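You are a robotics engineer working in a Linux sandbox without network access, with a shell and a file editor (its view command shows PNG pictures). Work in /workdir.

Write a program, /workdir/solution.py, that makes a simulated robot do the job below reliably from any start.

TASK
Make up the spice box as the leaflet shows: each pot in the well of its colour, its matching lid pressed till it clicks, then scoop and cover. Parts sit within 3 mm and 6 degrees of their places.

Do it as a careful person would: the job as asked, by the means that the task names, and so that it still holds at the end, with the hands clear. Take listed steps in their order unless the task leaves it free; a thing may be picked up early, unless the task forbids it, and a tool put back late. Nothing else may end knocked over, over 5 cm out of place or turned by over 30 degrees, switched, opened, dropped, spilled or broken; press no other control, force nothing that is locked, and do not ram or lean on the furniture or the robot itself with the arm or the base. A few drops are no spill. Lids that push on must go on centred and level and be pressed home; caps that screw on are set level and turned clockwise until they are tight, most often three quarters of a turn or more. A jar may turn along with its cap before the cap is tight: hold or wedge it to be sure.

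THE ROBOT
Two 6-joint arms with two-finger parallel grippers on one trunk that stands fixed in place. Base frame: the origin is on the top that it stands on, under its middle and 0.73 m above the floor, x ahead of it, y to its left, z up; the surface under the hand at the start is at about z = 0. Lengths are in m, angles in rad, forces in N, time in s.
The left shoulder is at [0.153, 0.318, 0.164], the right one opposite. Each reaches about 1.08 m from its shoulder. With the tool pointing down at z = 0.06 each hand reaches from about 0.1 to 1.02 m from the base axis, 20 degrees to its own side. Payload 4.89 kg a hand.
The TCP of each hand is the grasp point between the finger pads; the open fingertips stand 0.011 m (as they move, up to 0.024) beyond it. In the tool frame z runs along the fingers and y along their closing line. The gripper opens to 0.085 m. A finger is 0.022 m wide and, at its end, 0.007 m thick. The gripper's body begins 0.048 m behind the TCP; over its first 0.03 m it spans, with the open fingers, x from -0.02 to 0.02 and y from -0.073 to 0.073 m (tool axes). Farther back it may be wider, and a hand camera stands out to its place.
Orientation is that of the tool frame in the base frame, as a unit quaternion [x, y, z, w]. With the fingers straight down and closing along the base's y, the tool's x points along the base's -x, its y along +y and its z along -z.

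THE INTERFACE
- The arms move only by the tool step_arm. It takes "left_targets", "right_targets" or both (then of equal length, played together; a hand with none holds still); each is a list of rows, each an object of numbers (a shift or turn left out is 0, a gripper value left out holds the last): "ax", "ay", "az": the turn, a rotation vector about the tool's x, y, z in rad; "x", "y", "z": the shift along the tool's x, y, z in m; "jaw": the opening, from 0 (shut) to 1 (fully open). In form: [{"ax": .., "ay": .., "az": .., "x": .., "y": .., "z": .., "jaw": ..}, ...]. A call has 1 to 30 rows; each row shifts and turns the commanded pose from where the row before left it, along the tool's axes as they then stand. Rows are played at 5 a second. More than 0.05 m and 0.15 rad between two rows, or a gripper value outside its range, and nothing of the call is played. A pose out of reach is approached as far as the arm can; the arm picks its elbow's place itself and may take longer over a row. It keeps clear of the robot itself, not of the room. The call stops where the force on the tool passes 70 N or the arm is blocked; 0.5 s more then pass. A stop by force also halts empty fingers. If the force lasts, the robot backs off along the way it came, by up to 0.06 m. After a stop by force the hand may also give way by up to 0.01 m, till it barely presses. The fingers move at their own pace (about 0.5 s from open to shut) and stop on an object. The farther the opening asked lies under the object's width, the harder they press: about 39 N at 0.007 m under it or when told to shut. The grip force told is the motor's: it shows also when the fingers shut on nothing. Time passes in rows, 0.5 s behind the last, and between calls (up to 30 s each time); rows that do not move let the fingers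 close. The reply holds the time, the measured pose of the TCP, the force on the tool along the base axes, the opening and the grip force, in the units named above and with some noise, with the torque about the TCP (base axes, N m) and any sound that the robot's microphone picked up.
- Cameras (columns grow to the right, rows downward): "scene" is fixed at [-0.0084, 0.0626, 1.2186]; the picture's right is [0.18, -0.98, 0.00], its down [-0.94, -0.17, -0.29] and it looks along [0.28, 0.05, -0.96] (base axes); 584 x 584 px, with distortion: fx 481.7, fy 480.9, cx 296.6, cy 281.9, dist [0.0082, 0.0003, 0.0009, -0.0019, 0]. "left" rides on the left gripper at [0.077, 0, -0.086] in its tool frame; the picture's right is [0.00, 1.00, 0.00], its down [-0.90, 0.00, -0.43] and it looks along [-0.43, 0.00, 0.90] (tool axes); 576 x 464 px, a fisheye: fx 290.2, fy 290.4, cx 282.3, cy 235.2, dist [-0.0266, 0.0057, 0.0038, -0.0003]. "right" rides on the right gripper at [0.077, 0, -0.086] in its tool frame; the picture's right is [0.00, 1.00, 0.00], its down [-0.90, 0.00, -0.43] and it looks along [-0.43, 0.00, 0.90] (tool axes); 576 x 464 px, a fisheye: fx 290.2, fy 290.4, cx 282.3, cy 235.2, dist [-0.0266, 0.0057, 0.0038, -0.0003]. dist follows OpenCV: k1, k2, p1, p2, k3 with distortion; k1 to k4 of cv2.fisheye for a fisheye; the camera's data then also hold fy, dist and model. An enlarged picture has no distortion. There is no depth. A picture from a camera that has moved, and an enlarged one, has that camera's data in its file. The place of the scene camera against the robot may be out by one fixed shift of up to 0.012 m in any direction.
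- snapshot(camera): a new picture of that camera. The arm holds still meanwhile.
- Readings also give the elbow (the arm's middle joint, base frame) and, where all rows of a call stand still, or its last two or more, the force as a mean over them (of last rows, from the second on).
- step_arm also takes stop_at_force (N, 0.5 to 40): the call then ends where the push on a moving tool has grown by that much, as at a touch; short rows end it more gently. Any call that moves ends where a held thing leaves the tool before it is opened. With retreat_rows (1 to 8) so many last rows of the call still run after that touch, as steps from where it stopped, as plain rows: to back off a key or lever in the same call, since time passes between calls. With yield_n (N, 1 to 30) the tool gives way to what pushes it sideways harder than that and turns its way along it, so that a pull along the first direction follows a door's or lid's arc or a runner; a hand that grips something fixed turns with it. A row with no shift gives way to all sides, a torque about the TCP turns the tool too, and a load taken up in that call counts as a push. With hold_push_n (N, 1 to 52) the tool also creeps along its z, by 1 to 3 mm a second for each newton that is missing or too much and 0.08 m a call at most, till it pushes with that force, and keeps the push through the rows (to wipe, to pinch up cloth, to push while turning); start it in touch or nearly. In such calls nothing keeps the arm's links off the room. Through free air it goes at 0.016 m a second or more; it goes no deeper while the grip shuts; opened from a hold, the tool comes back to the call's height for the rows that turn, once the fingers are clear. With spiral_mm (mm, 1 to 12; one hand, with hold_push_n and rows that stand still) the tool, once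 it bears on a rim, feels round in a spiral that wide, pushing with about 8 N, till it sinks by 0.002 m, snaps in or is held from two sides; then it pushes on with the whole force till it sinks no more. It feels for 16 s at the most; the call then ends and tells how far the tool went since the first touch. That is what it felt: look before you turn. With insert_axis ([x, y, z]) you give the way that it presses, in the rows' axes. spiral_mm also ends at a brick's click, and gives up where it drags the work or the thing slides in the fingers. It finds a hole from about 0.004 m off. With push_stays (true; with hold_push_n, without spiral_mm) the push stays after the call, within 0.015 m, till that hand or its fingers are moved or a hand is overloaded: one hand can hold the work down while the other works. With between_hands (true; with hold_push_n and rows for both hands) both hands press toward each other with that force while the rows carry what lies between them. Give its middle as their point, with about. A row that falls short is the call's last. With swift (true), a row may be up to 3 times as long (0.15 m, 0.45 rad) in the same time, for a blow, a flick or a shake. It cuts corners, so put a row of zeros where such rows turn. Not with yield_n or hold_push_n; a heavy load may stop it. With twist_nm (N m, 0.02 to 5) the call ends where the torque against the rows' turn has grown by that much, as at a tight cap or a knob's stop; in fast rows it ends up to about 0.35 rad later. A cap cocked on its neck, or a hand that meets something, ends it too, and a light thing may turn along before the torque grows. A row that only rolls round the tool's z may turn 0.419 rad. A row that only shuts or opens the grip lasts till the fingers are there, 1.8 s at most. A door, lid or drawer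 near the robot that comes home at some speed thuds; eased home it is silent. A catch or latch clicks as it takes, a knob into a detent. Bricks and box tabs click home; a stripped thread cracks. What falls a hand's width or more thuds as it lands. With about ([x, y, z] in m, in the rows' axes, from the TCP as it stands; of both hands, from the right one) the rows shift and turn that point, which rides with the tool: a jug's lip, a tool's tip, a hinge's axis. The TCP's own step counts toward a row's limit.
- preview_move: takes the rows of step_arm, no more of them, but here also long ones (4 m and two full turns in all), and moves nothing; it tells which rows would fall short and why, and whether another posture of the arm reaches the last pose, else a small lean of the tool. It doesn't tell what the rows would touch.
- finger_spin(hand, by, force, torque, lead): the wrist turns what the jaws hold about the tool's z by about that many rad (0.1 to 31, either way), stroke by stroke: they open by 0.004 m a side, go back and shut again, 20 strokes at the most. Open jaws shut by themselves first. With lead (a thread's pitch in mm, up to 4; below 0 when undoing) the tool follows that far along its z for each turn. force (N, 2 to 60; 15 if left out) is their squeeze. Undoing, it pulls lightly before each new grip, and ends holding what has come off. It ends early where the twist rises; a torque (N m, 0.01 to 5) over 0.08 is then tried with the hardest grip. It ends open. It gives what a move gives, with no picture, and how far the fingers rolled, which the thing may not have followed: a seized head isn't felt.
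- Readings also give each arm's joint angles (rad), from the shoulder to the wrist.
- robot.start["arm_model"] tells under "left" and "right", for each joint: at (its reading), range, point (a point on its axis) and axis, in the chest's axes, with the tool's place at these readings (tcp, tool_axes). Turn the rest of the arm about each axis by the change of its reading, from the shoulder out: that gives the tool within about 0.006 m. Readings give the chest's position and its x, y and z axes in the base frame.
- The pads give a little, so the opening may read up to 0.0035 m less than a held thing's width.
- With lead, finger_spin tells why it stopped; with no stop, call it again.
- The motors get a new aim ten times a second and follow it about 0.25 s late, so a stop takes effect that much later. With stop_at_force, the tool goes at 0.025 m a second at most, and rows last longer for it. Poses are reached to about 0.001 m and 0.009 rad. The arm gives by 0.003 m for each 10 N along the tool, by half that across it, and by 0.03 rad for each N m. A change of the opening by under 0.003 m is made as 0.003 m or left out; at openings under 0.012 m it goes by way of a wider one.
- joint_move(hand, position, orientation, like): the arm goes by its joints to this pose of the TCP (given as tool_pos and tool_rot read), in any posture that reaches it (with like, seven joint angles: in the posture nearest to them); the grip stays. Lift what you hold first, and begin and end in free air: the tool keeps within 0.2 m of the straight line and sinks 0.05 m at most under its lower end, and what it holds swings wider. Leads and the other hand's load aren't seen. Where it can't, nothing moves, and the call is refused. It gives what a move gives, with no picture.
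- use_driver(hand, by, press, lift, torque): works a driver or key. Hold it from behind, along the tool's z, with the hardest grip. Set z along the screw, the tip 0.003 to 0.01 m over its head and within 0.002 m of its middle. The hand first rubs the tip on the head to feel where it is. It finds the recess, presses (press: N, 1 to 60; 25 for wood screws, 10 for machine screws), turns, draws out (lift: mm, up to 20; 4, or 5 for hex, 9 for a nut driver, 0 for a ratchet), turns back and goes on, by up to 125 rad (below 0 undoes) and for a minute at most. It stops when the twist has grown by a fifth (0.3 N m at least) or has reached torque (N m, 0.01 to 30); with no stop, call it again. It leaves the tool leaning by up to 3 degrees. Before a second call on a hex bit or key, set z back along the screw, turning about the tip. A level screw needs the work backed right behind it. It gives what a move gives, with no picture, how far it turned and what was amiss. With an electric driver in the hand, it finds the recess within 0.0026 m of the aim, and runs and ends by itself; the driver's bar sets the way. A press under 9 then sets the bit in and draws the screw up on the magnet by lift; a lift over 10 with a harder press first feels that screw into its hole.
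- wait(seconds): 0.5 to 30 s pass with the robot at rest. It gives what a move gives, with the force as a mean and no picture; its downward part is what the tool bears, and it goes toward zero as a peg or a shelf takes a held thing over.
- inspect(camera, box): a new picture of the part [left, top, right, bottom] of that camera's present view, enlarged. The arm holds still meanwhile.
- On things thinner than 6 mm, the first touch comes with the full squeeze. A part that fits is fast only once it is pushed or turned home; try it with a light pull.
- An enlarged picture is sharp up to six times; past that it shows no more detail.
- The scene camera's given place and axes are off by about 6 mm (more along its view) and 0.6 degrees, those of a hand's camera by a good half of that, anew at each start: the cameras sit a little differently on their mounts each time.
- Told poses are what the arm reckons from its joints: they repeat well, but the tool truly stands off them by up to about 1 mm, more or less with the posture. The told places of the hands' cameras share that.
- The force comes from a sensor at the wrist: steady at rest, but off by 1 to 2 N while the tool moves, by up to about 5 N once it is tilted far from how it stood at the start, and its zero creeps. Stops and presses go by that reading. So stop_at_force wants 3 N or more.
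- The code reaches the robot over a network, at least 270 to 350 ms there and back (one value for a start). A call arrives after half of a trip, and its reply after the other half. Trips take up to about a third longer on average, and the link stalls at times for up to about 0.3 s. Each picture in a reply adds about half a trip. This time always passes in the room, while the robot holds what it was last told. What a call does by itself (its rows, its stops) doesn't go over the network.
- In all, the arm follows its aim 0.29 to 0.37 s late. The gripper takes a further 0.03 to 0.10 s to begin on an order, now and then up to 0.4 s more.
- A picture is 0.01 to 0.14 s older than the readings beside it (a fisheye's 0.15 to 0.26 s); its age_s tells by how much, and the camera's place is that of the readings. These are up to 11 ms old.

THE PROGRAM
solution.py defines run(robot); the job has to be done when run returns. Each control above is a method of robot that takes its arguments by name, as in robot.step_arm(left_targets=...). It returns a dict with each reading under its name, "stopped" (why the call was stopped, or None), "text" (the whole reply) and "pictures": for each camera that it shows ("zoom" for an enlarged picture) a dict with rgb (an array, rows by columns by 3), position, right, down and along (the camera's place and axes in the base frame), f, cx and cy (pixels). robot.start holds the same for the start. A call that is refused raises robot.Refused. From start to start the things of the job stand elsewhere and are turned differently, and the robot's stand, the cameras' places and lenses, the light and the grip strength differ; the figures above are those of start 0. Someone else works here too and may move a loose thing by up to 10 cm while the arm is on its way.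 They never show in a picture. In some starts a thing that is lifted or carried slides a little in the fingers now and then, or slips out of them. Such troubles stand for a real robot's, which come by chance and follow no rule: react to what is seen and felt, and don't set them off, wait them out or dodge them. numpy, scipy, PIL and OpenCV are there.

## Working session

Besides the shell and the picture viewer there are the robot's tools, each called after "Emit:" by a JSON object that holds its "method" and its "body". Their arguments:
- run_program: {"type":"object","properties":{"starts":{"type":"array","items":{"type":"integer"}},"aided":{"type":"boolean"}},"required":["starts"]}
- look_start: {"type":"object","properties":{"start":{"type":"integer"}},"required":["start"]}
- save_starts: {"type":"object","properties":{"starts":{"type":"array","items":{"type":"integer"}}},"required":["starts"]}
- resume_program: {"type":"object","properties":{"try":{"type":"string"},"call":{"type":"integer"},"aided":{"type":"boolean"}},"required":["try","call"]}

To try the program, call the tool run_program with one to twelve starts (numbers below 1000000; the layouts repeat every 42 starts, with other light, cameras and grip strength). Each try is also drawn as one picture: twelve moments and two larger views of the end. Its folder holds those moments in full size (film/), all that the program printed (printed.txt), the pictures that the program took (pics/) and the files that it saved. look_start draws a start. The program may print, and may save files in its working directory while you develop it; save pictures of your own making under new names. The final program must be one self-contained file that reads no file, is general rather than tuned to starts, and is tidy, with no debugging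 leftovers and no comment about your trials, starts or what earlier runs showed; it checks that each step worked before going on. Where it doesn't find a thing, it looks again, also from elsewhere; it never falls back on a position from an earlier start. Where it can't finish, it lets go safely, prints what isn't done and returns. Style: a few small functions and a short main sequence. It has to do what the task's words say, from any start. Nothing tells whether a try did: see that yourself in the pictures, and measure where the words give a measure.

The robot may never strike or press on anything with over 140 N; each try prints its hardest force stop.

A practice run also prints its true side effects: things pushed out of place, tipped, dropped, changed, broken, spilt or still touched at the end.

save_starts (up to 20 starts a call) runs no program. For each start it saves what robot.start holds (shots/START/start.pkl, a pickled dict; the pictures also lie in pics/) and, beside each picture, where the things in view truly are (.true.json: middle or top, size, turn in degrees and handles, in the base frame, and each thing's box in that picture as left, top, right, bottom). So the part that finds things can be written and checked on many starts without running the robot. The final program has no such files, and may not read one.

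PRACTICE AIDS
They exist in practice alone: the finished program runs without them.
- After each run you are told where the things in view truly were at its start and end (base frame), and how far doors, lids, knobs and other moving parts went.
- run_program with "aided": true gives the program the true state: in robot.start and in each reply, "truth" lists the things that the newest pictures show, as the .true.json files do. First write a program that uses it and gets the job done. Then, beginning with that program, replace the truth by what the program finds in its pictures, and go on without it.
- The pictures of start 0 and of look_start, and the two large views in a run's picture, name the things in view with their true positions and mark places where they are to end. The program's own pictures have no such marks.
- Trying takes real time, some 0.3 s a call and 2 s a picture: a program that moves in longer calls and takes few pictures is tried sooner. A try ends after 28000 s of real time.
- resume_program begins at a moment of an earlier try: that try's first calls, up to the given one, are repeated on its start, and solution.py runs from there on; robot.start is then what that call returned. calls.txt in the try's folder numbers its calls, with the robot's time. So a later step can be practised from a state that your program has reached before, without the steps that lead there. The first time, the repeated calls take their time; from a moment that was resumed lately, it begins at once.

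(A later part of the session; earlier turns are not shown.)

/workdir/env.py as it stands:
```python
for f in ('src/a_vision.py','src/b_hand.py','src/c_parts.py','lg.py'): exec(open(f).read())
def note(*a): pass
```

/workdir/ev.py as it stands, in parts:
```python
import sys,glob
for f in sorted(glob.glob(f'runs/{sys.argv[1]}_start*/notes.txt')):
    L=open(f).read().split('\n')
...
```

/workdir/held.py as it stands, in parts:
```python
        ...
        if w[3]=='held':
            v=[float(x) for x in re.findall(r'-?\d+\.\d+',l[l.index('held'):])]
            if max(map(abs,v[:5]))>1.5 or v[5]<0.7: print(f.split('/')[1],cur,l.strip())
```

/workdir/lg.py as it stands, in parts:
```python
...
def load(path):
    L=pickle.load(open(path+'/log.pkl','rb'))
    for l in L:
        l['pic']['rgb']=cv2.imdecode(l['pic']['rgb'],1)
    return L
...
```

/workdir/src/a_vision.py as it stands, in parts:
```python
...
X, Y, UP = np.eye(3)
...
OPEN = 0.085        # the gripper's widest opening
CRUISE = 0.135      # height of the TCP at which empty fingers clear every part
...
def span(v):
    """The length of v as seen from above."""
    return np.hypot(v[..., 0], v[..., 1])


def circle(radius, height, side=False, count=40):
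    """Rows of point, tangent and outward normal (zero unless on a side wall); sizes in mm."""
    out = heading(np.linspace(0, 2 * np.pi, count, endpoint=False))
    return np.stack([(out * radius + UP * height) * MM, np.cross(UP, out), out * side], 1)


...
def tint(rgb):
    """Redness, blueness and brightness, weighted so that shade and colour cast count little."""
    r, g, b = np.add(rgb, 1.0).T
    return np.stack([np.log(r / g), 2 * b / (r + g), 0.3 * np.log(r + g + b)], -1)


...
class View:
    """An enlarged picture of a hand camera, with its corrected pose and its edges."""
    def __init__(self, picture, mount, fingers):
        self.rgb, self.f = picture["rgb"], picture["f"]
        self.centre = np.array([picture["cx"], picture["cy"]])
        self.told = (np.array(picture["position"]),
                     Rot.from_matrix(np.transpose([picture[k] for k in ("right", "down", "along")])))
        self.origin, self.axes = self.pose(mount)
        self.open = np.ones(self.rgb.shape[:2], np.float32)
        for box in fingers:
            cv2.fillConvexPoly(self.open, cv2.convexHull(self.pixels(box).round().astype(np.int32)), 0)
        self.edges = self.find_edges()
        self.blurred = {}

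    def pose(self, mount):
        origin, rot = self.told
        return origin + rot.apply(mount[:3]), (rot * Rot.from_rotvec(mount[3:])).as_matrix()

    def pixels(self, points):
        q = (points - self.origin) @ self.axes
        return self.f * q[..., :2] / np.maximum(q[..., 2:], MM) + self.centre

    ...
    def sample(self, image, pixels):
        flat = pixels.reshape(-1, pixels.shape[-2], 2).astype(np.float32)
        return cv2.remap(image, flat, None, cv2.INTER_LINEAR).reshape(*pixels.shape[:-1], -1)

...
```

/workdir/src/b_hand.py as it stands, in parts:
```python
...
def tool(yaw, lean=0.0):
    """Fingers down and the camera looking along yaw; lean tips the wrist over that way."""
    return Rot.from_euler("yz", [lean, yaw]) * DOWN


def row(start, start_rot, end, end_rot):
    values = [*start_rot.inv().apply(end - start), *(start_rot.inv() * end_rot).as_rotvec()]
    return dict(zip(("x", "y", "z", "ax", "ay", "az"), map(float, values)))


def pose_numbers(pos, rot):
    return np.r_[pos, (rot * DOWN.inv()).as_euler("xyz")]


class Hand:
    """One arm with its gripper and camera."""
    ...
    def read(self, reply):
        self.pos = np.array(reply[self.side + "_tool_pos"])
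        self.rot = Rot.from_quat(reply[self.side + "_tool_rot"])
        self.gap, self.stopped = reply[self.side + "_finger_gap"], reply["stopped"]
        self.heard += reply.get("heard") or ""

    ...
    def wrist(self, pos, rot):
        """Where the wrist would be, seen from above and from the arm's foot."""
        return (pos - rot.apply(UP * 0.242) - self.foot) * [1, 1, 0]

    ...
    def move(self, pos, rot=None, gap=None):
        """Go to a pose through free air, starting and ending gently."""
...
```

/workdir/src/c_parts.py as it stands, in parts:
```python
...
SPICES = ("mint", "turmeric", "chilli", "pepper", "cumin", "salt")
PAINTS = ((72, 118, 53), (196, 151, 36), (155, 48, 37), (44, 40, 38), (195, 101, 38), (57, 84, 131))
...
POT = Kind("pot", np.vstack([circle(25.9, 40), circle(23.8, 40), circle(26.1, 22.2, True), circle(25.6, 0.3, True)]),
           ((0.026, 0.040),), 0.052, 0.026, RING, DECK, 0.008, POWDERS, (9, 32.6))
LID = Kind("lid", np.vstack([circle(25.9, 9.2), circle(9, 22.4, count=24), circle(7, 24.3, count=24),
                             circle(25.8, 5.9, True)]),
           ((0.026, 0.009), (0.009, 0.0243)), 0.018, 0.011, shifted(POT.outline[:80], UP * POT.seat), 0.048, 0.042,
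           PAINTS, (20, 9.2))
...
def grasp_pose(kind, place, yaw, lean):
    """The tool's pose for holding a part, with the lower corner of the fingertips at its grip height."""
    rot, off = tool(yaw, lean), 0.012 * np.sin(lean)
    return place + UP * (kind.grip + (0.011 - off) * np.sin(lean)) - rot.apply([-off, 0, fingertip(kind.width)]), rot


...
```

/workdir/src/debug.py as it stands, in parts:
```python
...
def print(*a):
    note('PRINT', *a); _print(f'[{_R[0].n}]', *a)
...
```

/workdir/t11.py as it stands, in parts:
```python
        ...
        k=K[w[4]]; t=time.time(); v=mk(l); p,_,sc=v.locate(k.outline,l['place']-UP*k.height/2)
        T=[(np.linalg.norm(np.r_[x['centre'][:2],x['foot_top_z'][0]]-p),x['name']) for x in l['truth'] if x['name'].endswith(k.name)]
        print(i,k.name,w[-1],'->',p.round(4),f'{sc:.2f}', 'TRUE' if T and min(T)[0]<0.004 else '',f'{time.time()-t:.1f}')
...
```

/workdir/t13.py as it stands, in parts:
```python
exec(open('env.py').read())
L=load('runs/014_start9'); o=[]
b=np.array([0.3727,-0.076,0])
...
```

View /workdir/v/a.png

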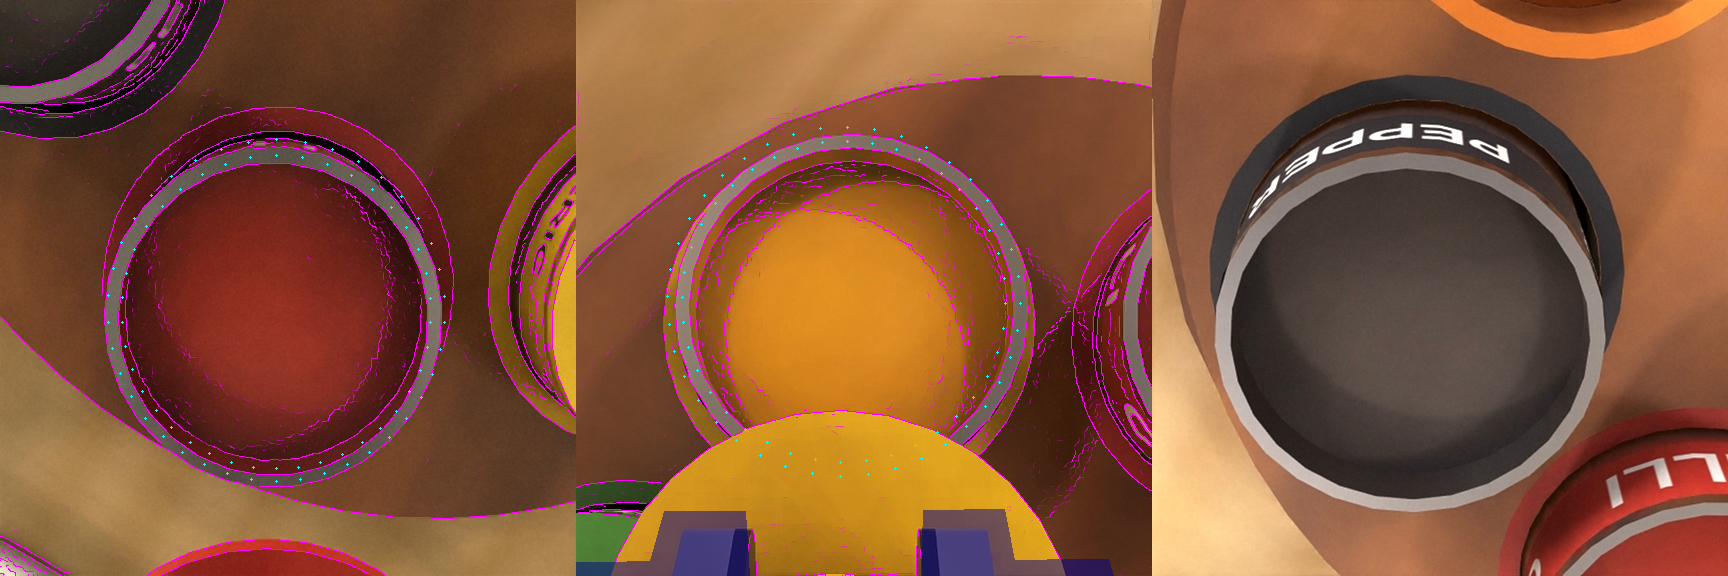

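```bash
cd /workdir; cat > colours.py <<'EOF'
exec(open('env.py').read())
import re,os
K={k.name:k for k in (POT,LID)}
D=pickle.load(open('col2.pkl','rb')) if os.path.exists('col2.pkl') else {}
for run in sorted(glob.glob('runs/0[1-9][0-9]_start*')):
    if run in D or not os.path.exists(run+'/notes.txt'): continue
    L=pickle.load(open(run+'/log.pkl','rb')); out=[]
    for line in open(run+'/notes.txt'):
        w=line.split()
        if len(w)>4 and w[3]=='examine' and w[4] in K and float(w[-1])>0.6:
            l=L[int(w[1][1:])]; k=K[w[4]]
            if not l['truth']: continue
            p=np.array([float(x) for x in re.findall(r'-?\d+\.\d+',line[line.index('['):])][:3])
            T=[(np.linalg.norm(np.r_[x['centre'][:2],x['foot_top_z'][0]]-p),x['name']) for x in l['truth'] if x['name'].endswith(k.name)]
            if not T or min(T)[0]>0.005: out.append((k.name,None,float(w[-1]),int(w[1][1:]),p)); continue
            pic=l['pic']; rgb=cv2.imdecode(pic['rgb'],1)
            v=View.__new__(View); v.rgb=rgb; v.f=pic['f']; v.centre=np.array([pic['cx'],pic['cy']]); v.told=(pic['position'],Rot.from_matrix(np.transpose([pic[a] for a in ('right','down','along')]))); v.origin,v.axes=v.pose(l['mount'])
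            c=np.median(v.sample(rgb,v.pixels(p+circle(*k.patch)[:,0])),0)
            out.append((k.name,min(T)[1].split()[0],float(w[-1]),int(w[1][1:]),c))
    D[run]=out
pickle.dump(D,open('col2.pkl','wb'))
im=np.full((700,1400,3),255,np.uint8); C=dict(zip(SPICES,PAINTS))
for j,kn in enumerate(K):
    for run,out in D.items():
        for k,s,sc,i,c in out:
            if k==kn and s:
                r,g,b=c; m=c.sum()
                cv2.circle(im,(int(j*700+250+600*(r-g)/m),int(400-600*(g-b)/m)),2,tuple(map(int,C[s])),-1)
    for s in SPICES:
        X_=np.array([c for out in D.values() for k,s2,sc,i,c in out if k==kn and s2==s]); sc=[sc for out in D.values() for k,s2,sc,i,c in out if k==kn and s2==s]
        o=np.argsort(X_.sum(1)); G=np.linalg.norm(tint(X_)[:,None]-tint(K[kn].colours),axis=2); own=G[:,SPICES.index(s)].copy(); G[:,SPICES.index(s)]=9
        print(kn,s,len(X_),'dark',X_[o[0]],'med',np.median(X_,0),'bright',X_[o[-1]],'margin %.2f'%(G.min(1)-own).min(),'minshare',min(sc))
print('false',[(r[5:],k,sc,i,c.round(3).tolist()) for r,out in D.items() for k,s,sc,i,c in out if not s and r>'runs/014'])
Image.fromarray(im).save('v/a.png')
EOF
python colours.py
cat > solution.py <<'EOF'
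for f in ('a_vision','b_hand','c_parts'): exec(open(f'/workdir/src/{f}.py').read())
EOF
cat src/a_vision.py src/b_hand.py src/c_parts.py > solution.py; cat >> solution.py <<'EOF'

def note(*a): pass
def run(robot):
    robot.start['pictures']['right']=robot.snapshot(camera='right')['pictures']['right']
    h=Hand(robot,'right'); place=np.array([0.186,-0.417,0.004])
    pos,rot=grasp_pose(LID,place,np.radians(1.7),np.radians(30))
    print('wrist',span(h.wrist(pos,rot)))
    try: h.move(np.r_[pos[:2],CRUISE],rot,OPEN)
    except Trouble: print(h.stopped,h.pos,span(h.wrist(h.pos,h.rot)),np.degrees(pose_numbers(h.pos,h.rot)[3:]))
    h.move(np.r_[pos[0]+0.06,pos[1],CRUISE],rot,OPEN)
    for yaw,lean in ((1.7,30),(25,30),(-25,30),(0,0),(80,0),(-80,0)):
      rot=tool(np.radians(yaw),np.radians(lean)); out=[]
      for z in (0.04,0.09,0.135,0.18,0.28):
        for r in np.arange(0.21,0.30,0.005):
            p=h.foot+[r,0,0]+rot.apply(UP*0.242); p[2]=z
            rows=[row(h.pos,h.aim,p,rot)]
            if 'fall short' not in robot.preview_move(right_targets=rows)['text']: break
        out.append(round(float(r),3))
      print(yaw,lean,out)
EOF
```

```text
pot mint 100 dark [45.5 48.5 26.5] med [65.25 67.25 34.5 ] bright [101. 107.  58.] margin 0.19 minshare 0.745
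pot turmeric 105 dark [87.5 54.5 11. ] med [149.5  96.   22.5] bright [236.  168.   43.5] margin 0.16 minshare 0.812
pot chilli 103 dark [64.5 20.  15.5] med [113.   34.5  26. ] bright [187.5  67.5  53. ] margin 0.36 minshare 0.736
pot pepper 109 dark [23. 19. 16.] med [45.  38.  32.5] bright [89.5 76.5 68.5] margin -0.00 minshare 0.772
pot cumin 115 dark [46. 31. 15.] med [91. 64. 35.] bright [150.  107.   61.5] margin 0.11 minshare 0.702
pot salt 120 dark [114. 114. 102.] med [180.5  172.25 158.  ] bright [254.  252.  252.5] margin 0.27 minshare 0.648
lid mint 121 dark [43.5 83.5 31. ] med [ 66. 115.  48.] bright [124.5 181.5  98.5] margin 0.43 minshare 0.722
lid turmeric 89 dark [90. 64.  7.] med [189.  143.5  27. ] bright [254.  214.   70.5] margin 0.10 minshare 0.649
lid chilli 99 dark [114.  31.  25.] med [158.  45.  34.] bright [217.5  82.   76. ] margin 0.13 minshare 0.731
lid pepper 78 dark [22.  20.5 20. ] med [35.5 34.  32.5] bright [108.  102.5 105. ] margin 0.40 minshare 0.679
lid cumin 101 dark [160.  76.  20.] med [199.5 101.5  30. ] bright [250. 151.  71.] margin 0.08 minshare 0.691
lid salt 90 dark [23.5 42.  77. ] med [ 43.    72.5  119.25] bright [ 71.  113.  185.5] margin 0.94 minshare 0.618
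false [('014_start2', 'lid', 0.611, 39, [0.319, 0.344, 0.036]), ('014_start3', 'lid', 0.66, 110, [0.304, -0.08, 0.04]), ('014_start4', 'lid', 0.604, 100, [0.403, -0.112, 0.038]), ('014_start5', 'lid', 0.62, 35, [0.394, 0.213, 0.035]), ('014_start5', 'lid', 0.629, 40, [0.309, 0.212, 0.035]), ('014_start5', 'pot', 0.604, 93, [0.39, -0.024, 0.038]), ('014_start6', 'lid', 0.645, 43, [0.3, 0.233, 0.035]), ('014_start6', 'lid', 0.649, 69, [0.3, 0.233, 0.036]), ('014_start7', 'lid', 0.605, 35, [0.387, 0.316, 0.035]), ('014_start8', 'lid', 0.641, 40, [0.306, 0.219, 0.036]), ('014_start8', 'lid', 0.646, 41, [0.303, 0.306, 0.035]), ('014_start9', 'lid', 0.632, 41, [0.306, 0.22, 0.035]), ('016_start10', 'lid', 0.621, 89, [0.317, 0.133, 0.035]), ('016_start11', 'lid', 0.614, 36, [0.319, 0.241, 0.035]), ('016_start15', 'lid', 0.61, 35, [0.399, 0.212, 0.035]), ('016_start2', 'lid', 0.605, 39, [0.404, 0.336, 0.035]), ('016_start3', 'lid', 0.617, 49, [0.318, 0.258, 0.035]), ('016_start3', 'lid', 0.615, 102, [0.403, 0.253, 0.036]), ('016_start4', 'lid', 0.611, 42, [0.316, 0.237, 0.035]), ('016_start5', 'lid', 0.637, 37, [0.395, 0.213, 0.035]), ('016_start5', 'lid', 0.615, 39, [0.31, 0.212, 0.035]), ('016_start5', 'lid', 0.62, 41, [0.308, 0.298, 0.035]), ('016_start5', 'lid', 0.646, 105, [0.309, 0.214, 0.036]), ('016_start5', 'lid', 0.675, 109, [0.311, 0.125, 0.035]), ('016_start6', 'lid', 0.61, 40, [0.385, 0.227, 0.035]), ('016_start6', 'lid', 0.611, 43, [0.3, 0.233, 0.035]), ('016_start8', 'lid', 0.603, 40, [0.306, 0.219, 0.036]), ('016_start8', 'lid', 0.619, 41, [0.302, 0.305, 0.035])]
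```

View /workdir/v/a.png

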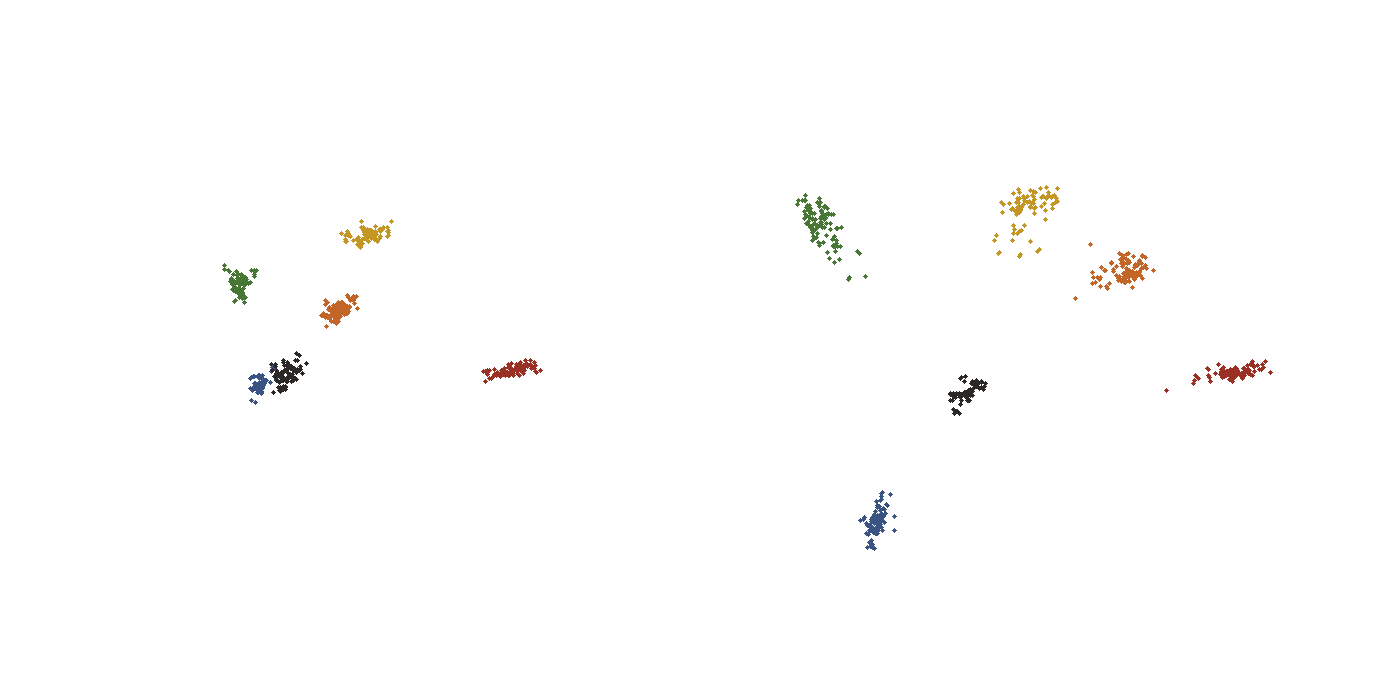

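Emit:
{"method": "resume_program", "body": {"try": "016_start15", "call": 235, "aided": true}}

```text
start 15: the program ran to its end; ended at 512 s after 148 calls; force stops 0; side effects: none; picture: runs/017_start15/film.png
truly, at the start (base frame, m): spice box base middle [0.34, -0.06, 0.013], turned -90.0 degrees; chilli pot middle [0.399, 0.212, 0.024], turned -89.0 degrees; turmeric pot middle [0.312, 0.297, 0.024], turned -89.0 degrees; mint pot middle [0.401, 0.125, 0.024], turned -89.0 degrees; salt pot middle [0.316, 0.123, 0.024], turned -89.0 degrees; cumin pot middle [0.314, 0.21, 0.024], turned -89.0 degrees; pepper pot middle [0.397, 0.299, 0.024], turned -89.0 degrees; spice scoop middle [0.474, 0.213, 0.034], turned -89.0 degrees; spice box cover middle [0.358, -0.352, 0.05], turned -98.0 degrees; chilli lid middle [0.228, 0.208, 0.016], turned -89.0 degrees; turmeric lid middle [0.186, -0.417, 0.016], turned -98.0 degrees; mint lid middle [0.209, -0.244, 0.016], turned -98.0 degrees; salt lid middle [0.226, 0.295, 0.016], turned -89.0 degrees; cumin lid middle [0.23, 0.121, 0.016], turned -89.0 degrees; pepper lid middle [0.197, -0.33, 0.016], turned -98.0 degrees; spice box leaflet middle [0.625, -0.06, 0.133], turned -90.0 degrees
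truly, at the end (base frame, m): spice box base middle [0.34, -0.06, 0.013], turned -90.0 degrees; chilli pot middle [0.34, -0.128, 0.028], turned -68.0 degrees; turmeric pot middle [0.398, -0.094, 0.028], turned -112.0 degrees; mint pot middle [0.399, -0.026, 0.028], turned -102.0 degrees; salt pot middle [0.34, 0.007, 0.028], turned -50.0 degrees; cumin pot middle [0.282, -0.027, 0.028], turned -113.0 degrees; pepper pot middle [0.281, -0.093, 0.028], turned -135.0 degrees; spice scoop middle [0.474, 0.213, 0.034], turned -89.0 degrees; spice box cover middle [0.358, -0.352, 0.05], turned -98.0 degrees; chilli lid middle [0.228, 0.208, 0.016], turned -89.0 degrees; turmeric lid middle [0.186, -0.417, 0.016], turned -98.0 degrees; mint lid middle [0.399, -0.026, 0.055], turned -76.0 degrees; salt lid middle [0.226, 0.295, 0.016], turned -89.0 degrees; cumin lid middle [0.23, 0.121, 0.016], turned -89.0 degrees; pepper lid middle [0.197, -0.33, 0.016], turned -98.0 degrees; spice cover tray middle [0.317, -0.346, 0.006], turned -98.0 degrees
wrist 0.25403515406136656
stopped in row 18 (right hand): the arm was blocked (arm near the robot's body); the commanded pose is now the measured one [ 0.2034 -0.3938  0.1348] 0.25987959065591293 [ 0.32299682 28.25699682  4.10040983]
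1.7 30 [0.245, 0.255, 0.26, 0.26, 0.21]
25 30 [0.25, 0.225, 0.23, 0.23, 0.21]
-25 30 [0.28, 0.265, 0.26, 0.26, 0.21]
0 0 [0.235, 0.21, 0.21, 0.21, 0.21]
80 0 [0.235, 0.21, 0.21, 0.21, 0.21]
-80 0 [0.235, 0.21, 0.21, 0.21, 0.21]
```

```bash
cd /workdir && cat mk.sh && wc -l src/*.py && cat src/a_vision.py src/b_hand.py
```

```text
cat src/a_vision.py src/b_hand.py src/c_parts.py src/d_job.py src/debug.py > solution.py && python -c "import ast;ast.parse(open('solution.py').read())" && python -c "import solution" && echo built
  175 src/a_vision.py
  152 src/b_hand.py
  184 src/c_parts.py
  234 src/d_job.py
   38 src/debug.py
   10 src/x_press.py
   14 src/x_survey.py
  807 total
"""Make up the spice box: six pots, their lids, the scoop and the cover, in the leaflet's order.

Every part is round, so each is found by matching its circles to the edges in an enlarged hand
camera picture. Both cameras are first calibrated on the rings of the box's base.
"""
from dataclasses import dataclass
from itertools import product

import cv2
import numpy as np
from scipy.ndimage import maximum_filter
from scipy.optimize import least_squares, linear_sum_assignment, minimize
from scipy.spatial.transform import Rotation as Rot

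MM = 0.001
X, Y, UP = np.eye(3)
LEVEL = Rot.identity()
DOWN = Rot.from_quat([0, 1, 0, 0])
OPEN = 0.085        # the gripper's widest opening
CRUISE = 0.135      # height of the TCP at which empty fingers clear every part
NEAREST = 0.25      # how close a wrist can come to its arm's foot


def unit(v):
    return v / np.linalg.norm(v, axis=-1, keepdims=True)


def heading(angle):
    return np.stack([np.cos(angle), np.sin(angle), np.zeros_like(angle)], -1)


def spin(angle):
    return Rot.from_rotvec(UP * angle)


def span(v):
    """The length of v as seen from above."""
    return np.hypot(v[..., 0], v[..., 1])


def circle(radius, height, side=False, count=40):
    """Rows of point, tangent and outward normal (zero unless on a side wall); sizes in mm."""
    out = heading(np.linspace(0, 2 * np.pi, count, endpoint=False))
    return np.stack([(out * radius + UP * height) * MM, np.cross(UP, out), out * side], 1)


def shifted(outline, by):
    return outline + np.outer([1, 0, 0], by)


def tint(rgb):
    """Redness, blueness and brightness, weighted so that shade and colour cast count little."""
    r, g, b = np.add(rgb, 1.0).T
    return np.stack([np.log(r / g), 2 * b / (r + g), 0.3 * np.log(r + g + b)], -1)


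def fingertip(gap):
    """How far the fingertips stand beyond the TCP at this opening."""
    return np.sqrt(0.0575 ** 2 - (gap / 2 - 0.0055) ** 2) - 0.033


def finger_boxes(gap):
    """Corners of the boxes that make up the two fingers, in the tool frame."""
    tip, pad = fingertip(gap), gap / 2
    boxes = [(0.0115, (pad, pad + 0.008), (tip - 0.038, tip)),
             (0.0140, (pad + 0.005, pad + 0.016), (tip - 0.040, tip - 0.013)),
             (0.0200, (pad + 0.002, pad + 0.030), (-0.048, tip - 0.034)),
             (0.0200, (0.0, 0.073), (-0.060, -0.045))]
    return np.array([list(product((-x, x), np.multiply(y, s), z)) for x, y, z in boxes for s in (1, -1)])


class View:
    """An enlarged picture of a hand camera, with its corrected pose and its edges."""

    def __init__(self, picture, mount, fingers):
        self.rgb, self.f = picture["rgb"], picture["f"]
        self.centre = np.array([picture["cx"], picture["cy"]])
        self.told = (np.array(picture["position"]),
                     Rot.from_matrix(np.transpose([picture[k] for k in ("right", "down", "along")])))
        self.origin, self.axes = self.pose(mount)
        self.open = np.ones(self.rgb.shape[:2], np.float32)
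        for box in fingers:
            cv2.fillConvexPoly(self.open, cv2.convexHull(self.pixels(box).round().astype(np.int32)), 0)
        self.edges = self.find_edges()
        self.blurred = {}

    def pose(self, mount):
        origin, rot = self.told
        return origin + rot.apply(mount[:3]), (rot * Rot.from_rotvec(mount[3:])).as_matrix()

    def pixels(self, points):
        q = (points - self.origin) @ self.axes
        return self.f * q[..., :2] / np.maximum(q[..., 2:], MM) + self.centre

    def find_edges(self):
        """Thin edges as (cos, sin) of twice their direction, so that polarity does not count."""
        image = cv2.GaussianBlur(np.sqrt(self.rgb.astype(np.float32) + 10), (0, 0), 1.2)
        gx, gy = cv2.Sobel(image, -1, 1, 0), cv2.Sobel(image, -1, 0, 1)
        twice = np.arctan2((2 * gx * gy).sum(2), (gx * gx - gy * gy).sum(2))
        size = np.sqrt((gx * gx + gy * gy).sum(2))
        nx, ny = np.cos(twice / 2), np.sin(twice / 2)
        v, u = np.indices(size.shape, np.float32)
        ridge = np.all([size >= cv2.remap(size, u + s * nx, v + s * ny, cv2.INTER_LINEAR) for s in (1, -1)], 0)
        weight = ridge * self.open * np.clip(size / np.median(size) / 2 - 1, 0, 1)
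        return np.dstack([-weight * np.cos(twice), -weight * np.sin(twice)]).astype(np.float32)

    def sample(self, image, pixels):
        flat = pixels.reshape(-1, pixels.shape[-2], 2).astype(np.float32)
        return cv2.remap(image, flat, None, cv2.INTER_LINEAR).reshape(*pixels.shape[:-1], -1)

    def support(self, outline, places, rot, blur):
        """The share of the visible outline that lies on edges (to within blur), for each place."""
        places = np.atleast_2d(places)
        sigma = max(1.0, round(2 * blur * self.f / np.linalg.norm(places.mean(0) - self.origin)) / 2)
        if sigma not in self.blurred:
            field = cv2.GaussianBlur(self.edges, (0, 0), sigma) * (sigma * np.sqrt(2 * np.pi))
            self.blurred[sigma] = np.dstack([field, self.open]).astype(np.float32)
        points, tangents, normals = np.moveaxis(outline @ rot.as_matrix().T, 1, 0)
        shares = []
        for chunk in np.array_split(places, len(places) // 2000 + 1):
            world = chunk[:, None] + points
            at = self.pixels(world)
            du, dv = np.moveaxis(unit(self.pixels(world + tangents * MM) - at + 1e-9), -1, 0)
            a, b, seen = np.moveaxis(self.sample(self.blurred[sigma], at), -1, 0)
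            faces = ((self.origin - world) * normals).sum(-1) >= 0
            hit = faces * (a * (du * du - dv * dv) + b * 2 * du * dv)
            shares.append(hit.sum(1) / np.maximum((faces * seen).sum(1), 0.5 * faces.sum(1) + 1))
        return np.concatenate(shares)

    def fit(self, outline, place, rot=LEVEL, shifts=(X, Y), turns=(), blurs=(1.5, 0.7, 0.3)):
        """Move the outline along the given shifts and turns until it lies best on the edges."""
        n = len(shifts)

        def moved(x):
            turn = x[n:] @ np.reshape(turns, (-1, 3))
            return place + x[:n] @ np.array(shifts) * MM, Rot.from_rotvec(turn * MM) * rot

        x = np.zeros(n + len(turns))
        for blur in blurs:
            best = minimize(lambda x: 1e-4 * x @ x - self.support(outline, *moved(x), blur * MM)[0], x,
                            method="Nelder-Mead",
                            options=dict(initial_simplex=x + blur * np.eye(len(x) + 1, len(x)),
                                         xatol=0.05 * blur, fatol=1e-3))
            x = best.x
        return (*moved(x), self.support(outline, *moved(x), blurs[-1] * MM)[0])

    def scan(self, outline, middle, reach, count, step=0.003):
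        """The likeliest places, near the middle and at its height, for an upright outline."""
        ticks = np.arange(-reach, reach, step)
        grid = middle + ticks[:, None, None] * X + ticks[None, :, None] * Y
        shares = self.support(outline, grid.reshape(-1, 3), LEVEL, 0.7 * step).reshape(grid.shape[:2])
        peaks = shares == maximum_filter(shares, 7)
        return grid[peaks][np.argsort(-shares[peaks])[:count]]

    def locate(self, outline, near, rots=(LEVEL,), turns=()):
        """Find an outline within a centimetre or so of a place, at whatever distance it stands."""
        coarse, fine = (np.array(list(product(t, t))) @ self.axes.T[:2] * MM
                        for t in (np.arange(-12, 12.1, 1.5), np.arange(-1.2, 1.3, 0.4)))
        ray = near + rots[0].apply(outline[:, 0].mean(0)) - self.origin
        seeds = []
        for rot in rots:
            layers = np.multiply.outer(np.arange(0.88, 1.11, 0.012), ray + coarse)
            layers += self.origin - rot.apply(outline[:, 0].mean(0))
            shares = self.support(outline, layers.reshape(-1, 3), rot, 0.8 * MM).reshape(len(layers), -1)
            places = np.vstack([layer[best] + fine for layer, best in zip(layers, shares.argmax(1))])
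            shares = self.support(outline, places, rot, 0.4 * MM)
            seeds.append((shares.max(), places[shares.argmax()], rot))
        shifts = (*self.axes.T[:2], 3 * unit(ray))
        return max((self.fit(outline, place, rot, shifts, turns, (0.5, 0.3))
                    for _, place, rot in sorted(seeds, key=lambda seed: -seed[0])[:3]), key=lambda fit: fit[2])

    def colour_gaps(self, points, colours):
        """How far the colour at these points is from each of the given ones."""
        seen = np.median(self.sample(self.rgb, self.pixels(points)), 0)
        return np.linalg.norm(tint(colours) - tint(seen), axis=1)


class Trouble(Exception):
    """A step did not work and has to be tried afresh."""


def tool(yaw, lean=0.0):
    """Fingers down and the camera looking along yaw; lean tips the wrist over that way."""
    return Rot.from_euler("yz", [lean, yaw]) * DOWN


def row(start, start_rot, end, end_rot):
    values = [*start_rot.inv().apply(end - start), *(start_rot.inv() * end_rot).as_rotvec()]
    return dict(zip(("x", "y", "z", "ax", "ay", "az"), map(float, values)))


def pose_numbers(pos, rot):
    return np.r_[pos, (rot * DOWN.inv()).as_euler("xyz")]


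class Hand:
    """One arm with its gripper and camera."""

    def __init__(self, robot, side):
        self.robot, self.side = robot, side
        self.foot = np.array(robot.start["arm_model"][side]["point"][0]) * [1, 1, 0]
        self.heard = ""
        self.read(robot.start)
        self.aim = self.rot
        self.held, self.offset, self.tilt, self.lean = None, np.zeros(3), LEVEL, 0.0
        self.mount = np.zeros(6)
        self.lens = robot.start["pictures"][side]
        self.lens_at = self.rot.inv().apply(self.lens["position"] - self.pos)
        self.lens_axes = self.rot.inv().apply([self.lens[k] for k in ("right", "down", "along")])

    def read(self, reply):
        self.pos = np.array(reply[self.side + "_tool_pos"])
        self.rot = Rot.from_quat(reply[self.side + "_tool_rot"])
        self.gap, self.stopped = reply[self.side + "_finger_gap"], reply["stopped"]
        self.heard += reply.get("heard") or ""

    def play(self, rows, **options):
        for first in range(0, len(rows), 30):
            self.read(self.robot.step_arm(**{self.side + "_targets": rows[first:first + 30]}, **options))
            if self.stopped:
                break
        if (self.aim.inv() * self.rot).magnitude() > 0.025:
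            self.aim = self.rot
        if self.held and self.gap < self.held.kind.width - 0.006:
            lost, self.held = self.held, None
            lost.place = self.carried() * [1, 1, 0]
            raise Trouble(f"the {lost} has left the fingers")

    def carried(self):
        """Where the foot of the held part is."""
        return self.pos + self.rot.apply(self.offset)

    def bearing(self, place):
        return np.arctan2(place[1] - self.foot[1], place[0] - self.foot[0])

    def wrist(self, pos, rot):
        """Where the wrist would be, seen from above and from the arm's foot."""
        return (pos - rot.apply(UP * 0.242) - self.foot) * [1, 1, 0]

    def rows_between(self, start, end, count):
        """Rows that ease from pose to pose, never the back way round, with the wrist clear of the foot."""
        shares = (1 - np.cos(np.linspace(0, np.pi, count + 1))) / 2
        poses = [start]
        for share in shares[1:-1]:
            state = (1 - share) * pose_numbers(*start) + share * pose_numbers(*end)
            rot = Rot.from_euler("xyz", state[3:]) * DOWN
            wrist = self.wrist(state[:3], rot)
            poses.append((state[:3] + unit(wrist) * max(NEAREST - span(wrist), 0), rot))
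        return [row(*a, *b) for a, b in zip(poses, [*poses[1:], end])]

    def can_follow(self, poses):
        poses = [(self.pos, self.aim), *poses]
        rows = [r for a, b in zip(poses, poses[1:]) for r in self.rows_between(a, b, 10)]
        return "fall short" not in self.robot.preview_move(**{self.side + "_targets": rows})["text"]

    def move(self, pos, rot=None, gap=None):
        """Go to a pose through free air, starting and ending gently."""
        rot = self.aim if rot is None else rot
        change = pose_numbers(pos, rot) - pose_numbers(self.pos, self.aim)
        pace = 0.018 if self.held else 0.026
        count = int(max(np.linalg.norm(change[:3]) / pace, np.linalg.norm(change[3:]) / 0.085)) + 2
        rows = self.rows_between((self.pos, self.aim), (pos, rot), count)
        if gap is not None:
            rows[0]["jaw"] = gap / OPEN
        self.aim = rot
        self.play(rows)
        if not self.stopped and 0.004 < np.linalg.norm(self.pos - pos) < 0.03:
            self.play([row(self.pos, rot, pos, rot)])
        if self.stopped or np.linalg.norm(self.pos - pos) > 0.008:
            raise Trouble(f"the {self.side} hand did not get through")

    def rise(self, height=CRUISE):
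        if self.pos[2] < height - 0.005:
            self.move(np.r_[self.pos[:2], height])

    def rest(self):
        home = self.foot + [0.31, 0, 0.26]
        if np.linalg.norm(self.pos - home) > 0.01:
            self.rise(CRUISE + 0.03)
            self.move(home, tool(0), OPEN)

    def settle(self, target, point=(0, 0, 0)):
        """Nudge the tool until a point that rides with it stands at the target."""
        for _ in range(4):
            error = target - self.pos - self.rot.apply(point)
            if np.linalg.norm(error * [1, 1, 0.3]) < 0.35 * MM:
                break
            self.play([row(np.zeros(3), self.aim, 0.8 * error, self.aim)])

    def feel(self, shift, step=0.002, force=4.0):
        """Move straight and slowly; True if the way was free, False if something was touched."""
        count = int(np.linalg.norm(shift) / step) + 1
        self.play([row(np.zeros(3), self.aim, shift / count, self.aim)] * count, stop_at_force=force)
        return not self.stopped

    def jaw(self, gap):
        self.play([{"jaw": float(np.clip(gap / OPEN, 0, 1))}])

    def let_go(self):
        width, self.held = self.held.kind.width, None
        self.jaw(width + 0.010)
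        self.rise(max(CRUISE, self.pos[2] + 0.04))

    def facing(self, place, distance, rot):
        """Where the TCP must be for the camera to look at a place from this far off."""
        return place - rot.apply(self.lens_axes[2] * distance + self.lens_at)

    def look(self, place, radius, at_held=False):
        """An enlarged picture of what lies within the radius of a place."""
        ray = self.lens_axes @ (self.rot.inv().apply(place - self.pos) - self.lens_at)
        off_axis = np.arctan2(np.hypot(*ray[:2]), ray[2])
        middle = self.lens["f"] * off_axis * unit(ray[:2] + 1e-9) + [self.lens["cx"], self.lens["cy"]]
        half = min(self.lens["f"] * np.arctan(radius / np.linalg.norm(ray)), 190)
        middle = np.clip(middle, half, np.array(self.lens["rgb"].shape[1::-1]) - half)
        box = [int(v) for v in (*(middle - half), *(middle + half))]
        picture = self.robot.inspect(camera=self.side, box=box)["pictures"]["zoom"]
        hidden = list(self.pos + finger_boxes(self.gap) @ self.rot.as_matrix().T)
        if self.held and self.held.kind is not COVER and not at_held:
            hidden.append(self.carried() + self.held.kind.outline[:, 0])
        return View(picture, self.mount, hidden)

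    def overlook(self, spot, yaw=0.0):
        """A wide picture from high over a spot."""
        out = (spot + 0.02 * heading(yaw) - self.foot) * [1, 1, 0]
        self.rise()
        self.move(self.foot + unit(out) * max(span(out), 0.28) + UP * 0.28, tool(yaw), OPEN)
        return self.look(spot, 0.25)
```

```bash
cd /workdir && cat src/c_parts.py
```

```text
# Spices in the leaflet's order, with the colour of their lid and well and of the spice itself.
SPICES = ("mint", "turmeric", "chilli", "pepper", "cumin", "salt")
PAINTS = ((72, 118, 53), (196, 151, 36), (155, 48, 37), (44, 40, 38), (195, 101, 38), (57, 84, 131))
POWDERS = ((62, 65, 33), (136, 86, 18), (96, 30, 22), (38, 32, 28), (74, 51, 27), (179, 170, 155))

DECK = 0.026
WELLS = 0.0669 * heading(np.radians(np.arange(0, 360, 60.0)))
RING = np.vstack([circle(26.7, 26), circle(30.4, 26)])
DISC = np.vstack([circle(100.8, 26, count=120), circle(106.8, 8, count=60), circle(6.7, 26, count=12)])
EMPTY_BASE = np.vstack([DISC, *(shifted(RING, well) for well in WELLS)])


@dataclass(eq=False)
class Kind:
    """The shape of a part, with heights from its foot, and how it is handled."""
    name: str
    outline: np.ndarray
    bulk: tuple             # radius and height of the cylinders that it fills
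    width: float            # between the pads
    grip: float             # height of the fingertips
    mouth: np.ndarray       # outline of what takes it
    brim: float             # height of that mouth above the table
    seat: float             # height of its foot in the box
    colours: tuple = ()
    patch: tuple = ()       # radius and height in mm where its colour shows

    @property
    def radius(self):
        return max(radius for radius, _ in self.bulk)

    @property
    def height(self):
        return max(height for _, height in self.bulk)


POT = Kind("pot", np.vstack([circle(25.9, 40), circle(23.8, 40), circle(26.1, 22.2, True), circle(25.6, 0.3, True)]),
           ((0.026, 0.040),), 0.052, 0.026, RING, DECK, 0.008, POWDERS, (9, 32.6))
LID = Kind("lid", np.vstack([circle(25.9, 9.2), circle(9, 22.4, count=24), circle(7, 24.3, count=24),
                             circle(25.8, 5.9, True)]),
           ((0.026, 0.009), (0.009, 0.0243)), 0.018, 0.011, shifted(POT.outline[:80], UP * POT.seat), 0.048, 0.042,
           PAINTS, (20, 9.2))
SCOOP = Kind("scoop", np.vstack([circle(11, 59.8), circle(7.9, 59.8), circle(11, 37.5, True),
                                 circle(5.5, 0.7, True, 20)]),
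             ((0.011, 0.060),), 0.022, 0.042, circle(6.7, 26), DECK, 0.008)
COVER = Kind("cover", np.vstack([circle(12, 91), circle(14.9, 87), circle(11, 67.2, True),
                                 circle(101.6, 67, count=60), circle(104.6, 67, count=60)]),
             ((0.107, 0.067), (0.015, 0.091)), 0.030, 0.074, DISC, DECK, 0.008)


@dataclass(eq=False)
class Part:
    kind: Kind
    spice: str = ""
    place: np.ndarray = None    # the middle of its foot
    seated: bool = False
    done: bool = False

    def __str__(self):
        return f"{self.spice} {self.kind.name}".strip()


def spice_of(view, kind, place, rot=LEVEL):
    if not kind.colours:
        return ""
    return SPICES[view.colour_gaps(place + rot.apply(circle(*kind.patch)[:, 0]), kind.colours).argmin()]


def examine(hand, kind, guess):
    """Look closely for an upright part about here; gives how well it fits, its place and its spice."""
    view = hand.look(guess + UP * kind.height / 2, max(kind.radius, kind.height / 2) + 0.015)
    place, _, share = view.locate(kind.outline, guess)
    note("examine", kind.name, place, share)
    return share * (-0.006 < place[2] < 0.06), place, spice_of(view, kind, place)


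def hand_points(gap):
    """Points all over the fingers and the camera, in the tool frame."""
    camera = list(product((0.0, 0.1), (-0.035, 0.035), (-0.15, -0.07)))
    wrist = list(product((-0.038, 0.038), (-0.038, 0.038), (-0.15, -0.078)))
    grid = np.array(list(product(np.linspace(0, 1, 5), repeat=3)))
    return np.vstack([np.min(box, 0) + grid * np.ptp(box, 0) for box in (*finger_boxes(gap), camera, wrist)])


def grasp_pose(kind, place, yaw, lean):
    """The tool's pose for holding a part, with the lower corner of the fingertips at its grip height."""
    rot, off = tool(yaw, lean), 0.012 * np.sin(lean)
    return place + UP * (kind.grip + (0.011 - off) * np.sin(lean)) - rot.apply([-off, 0, fingertip(kind.width)]), rot


def ranked_poses(hand, kind, place, gap, leans, others):
    """Yaws and leans for holding a part at this place, the roomiest and plainest first."""
    points, ranked = hand_points(gap), []
    for turn, lean in product(np.radians(np.arange(-90, 91, 7.5)), leans):
        yaw = hand.bearing(place) + turn
        pos, rot = grasp_pose(kind, place, yaw, lean)
        world = pos + rot.apply(points)
        room = min([0.012] + [np.maximum(span(world - at) - radius, world[:, 2] - at[2] - height).min()
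                              for at, bulk in others for radius, height in bulk])
        wrist = span(hand.wrist(pos, rot))
        if room > 0.001 and wrist > NEAREST and abs(yaw) < 3.0:
            ranked.append((room - 0.02 * lean - 0.001 * abs(turn) - 0.05 * wrist * (lean > 0), yaw, lean))
    return [entry[1:] for entry in sorted(ranked, reverse=True)]


def likely_places(view, kind, spot, floors, count):
    """Where a wide picture suggests parts of this kind, standing at any of these heights."""
    fits = [view.fit(kind.outline, guess, blurs=(1.5, 0.7))
            for floor in floors for guess in view.scan(kind.outline, spot + UP * floor, 0.27, count)]
    places = []
    for place, _, share in sorted(fits, key=lambda fit: -fit[2]):
        if share > 0.36 and all(span(place - other) > 0.02 for other in places):
            places.append(place)
    return places[:count]


def match_base(view, outline, middle, yaws):
    """Search a picture for the base; gives its place, its turn and how well it fits."""
    places = view.scan(DISC, middle, 0.22, 5, 0.004)
    shares = np.array([view.support(outline, places, spin(yaw), 0.003) for yaw in yaws])
    i, j = np.unravel_index(shares.argmax(), shares.shape)
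    return view.fit(outline, places[j], spin(yaws[i]), turns=(15 * UP,), blurs=(4, 2, 1))


def find_rings(view, base, turn):
    """The middles of the six rings of the empty base, as this picture has them."""
    place, rot, share = view.fit(EMPTY_BASE, base, turn, (X, Y, unit(view.origin - base)),
                                 (15 * UP, 10 * X, 10 * Y), (5, 2.5, 1, 0.5))
    note("rings", share)
    if share < 0.55:
        raise Trouble("the base is not where it was")
    return rot.apply(UP * DECK) + [view.fit(RING, place + rot.apply(well), rot, blurs=(0.7, 0.3))[0] for well in WELLS]


def solve_mount(sights, base, turn):
    """The camera's offset and the base's place and turn that make all views of the rings agree."""
    def misses(x):
        rings, across = np.r_[x[6:8], DECK] + spin(x[8]).apply(WELLS), []
        for view, seen in sights:
            origin, axes = view.pose(x[:6])
            across.append(np.cross((rings - origin) @ axes, unit((seen - view.origin) @ view.axes)))
        return np.r_[np.ravel(across) / (0.2 * MM), x[:6] / 0.015]

    best = least_squares(misses, np.r_[np.zeros(6), base[:2], turn.as_rotvec()[2]], loss="soft_l1", x_scale=MM)
    note("calibrate", best.x * 1e3, np.median(np.abs(best.fun)))
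    if np.median(np.abs(best.fun)) > 2:
        raise Trouble("the views of the base do not agree")
    return best.x[:6], np.r_[best.x[6:8], 0], spin(best.x[8])


def measure_held(hand):
    """See how the part sits in the fingers; gives the tool's orientation that holds it level, or None."""
    kind, place = hand.held.kind, hand.carried()
    size = max(kind.radius, kind.height / 2)
    view = hand.look(place + UP * kind.height * 0.6, size + 0.012, at_held=True)
    rots = [hand.rot * Rot.from_rotvec(Y * tilt) * hand.tilt for tilt in (0, -0.1, 0.1, -0.2, 0.2, -0.3, 0.3)]
    seen, rot, share = view.locate(kind.outline, place, rots, (X / size, Y / size))
    note("held", (seen - place) * 1e3, np.degrees(rot.apply(UP)[:2]), share)
    if share < 0.55:
        return None
    hand.offset, hand.tilt = hand.rot.inv().apply(seen - hand.pos), hand.rot.inv() * rot
    return Rot.from_rotvec(np.cross(rot.apply(UP), UP)) * hand.rot


def clicked(hand):
    return "snap" in hand.heard or "click" in hand.heard


def press(hand, lid):
    """Press on the knob with shut fingers until the lid has clicked."""
    above = np.r_[lid.place[:2], LID.seat + LID.height + fingertip(0) + 0.008]
    hand.move(np.r_[above[:2], CRUISE], tool(hand.bearing(above)), 0.0)
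    hand.feel(above - hand.pos, 0.005)
    hand.settle(above)
    hand.feel(-UP * 0.012)
    for force in (35, 50):
        hand.play([{}] * 10, hold_push_n=force)
        note("press", force, hand.heard, (hand.pos - above + UP * 0.008) * 1e3)
        if clicked(hand):
            break
    hand.rise()
    if not clicked(hand):
        raise Trouble(f"the {lid} did not click")
```

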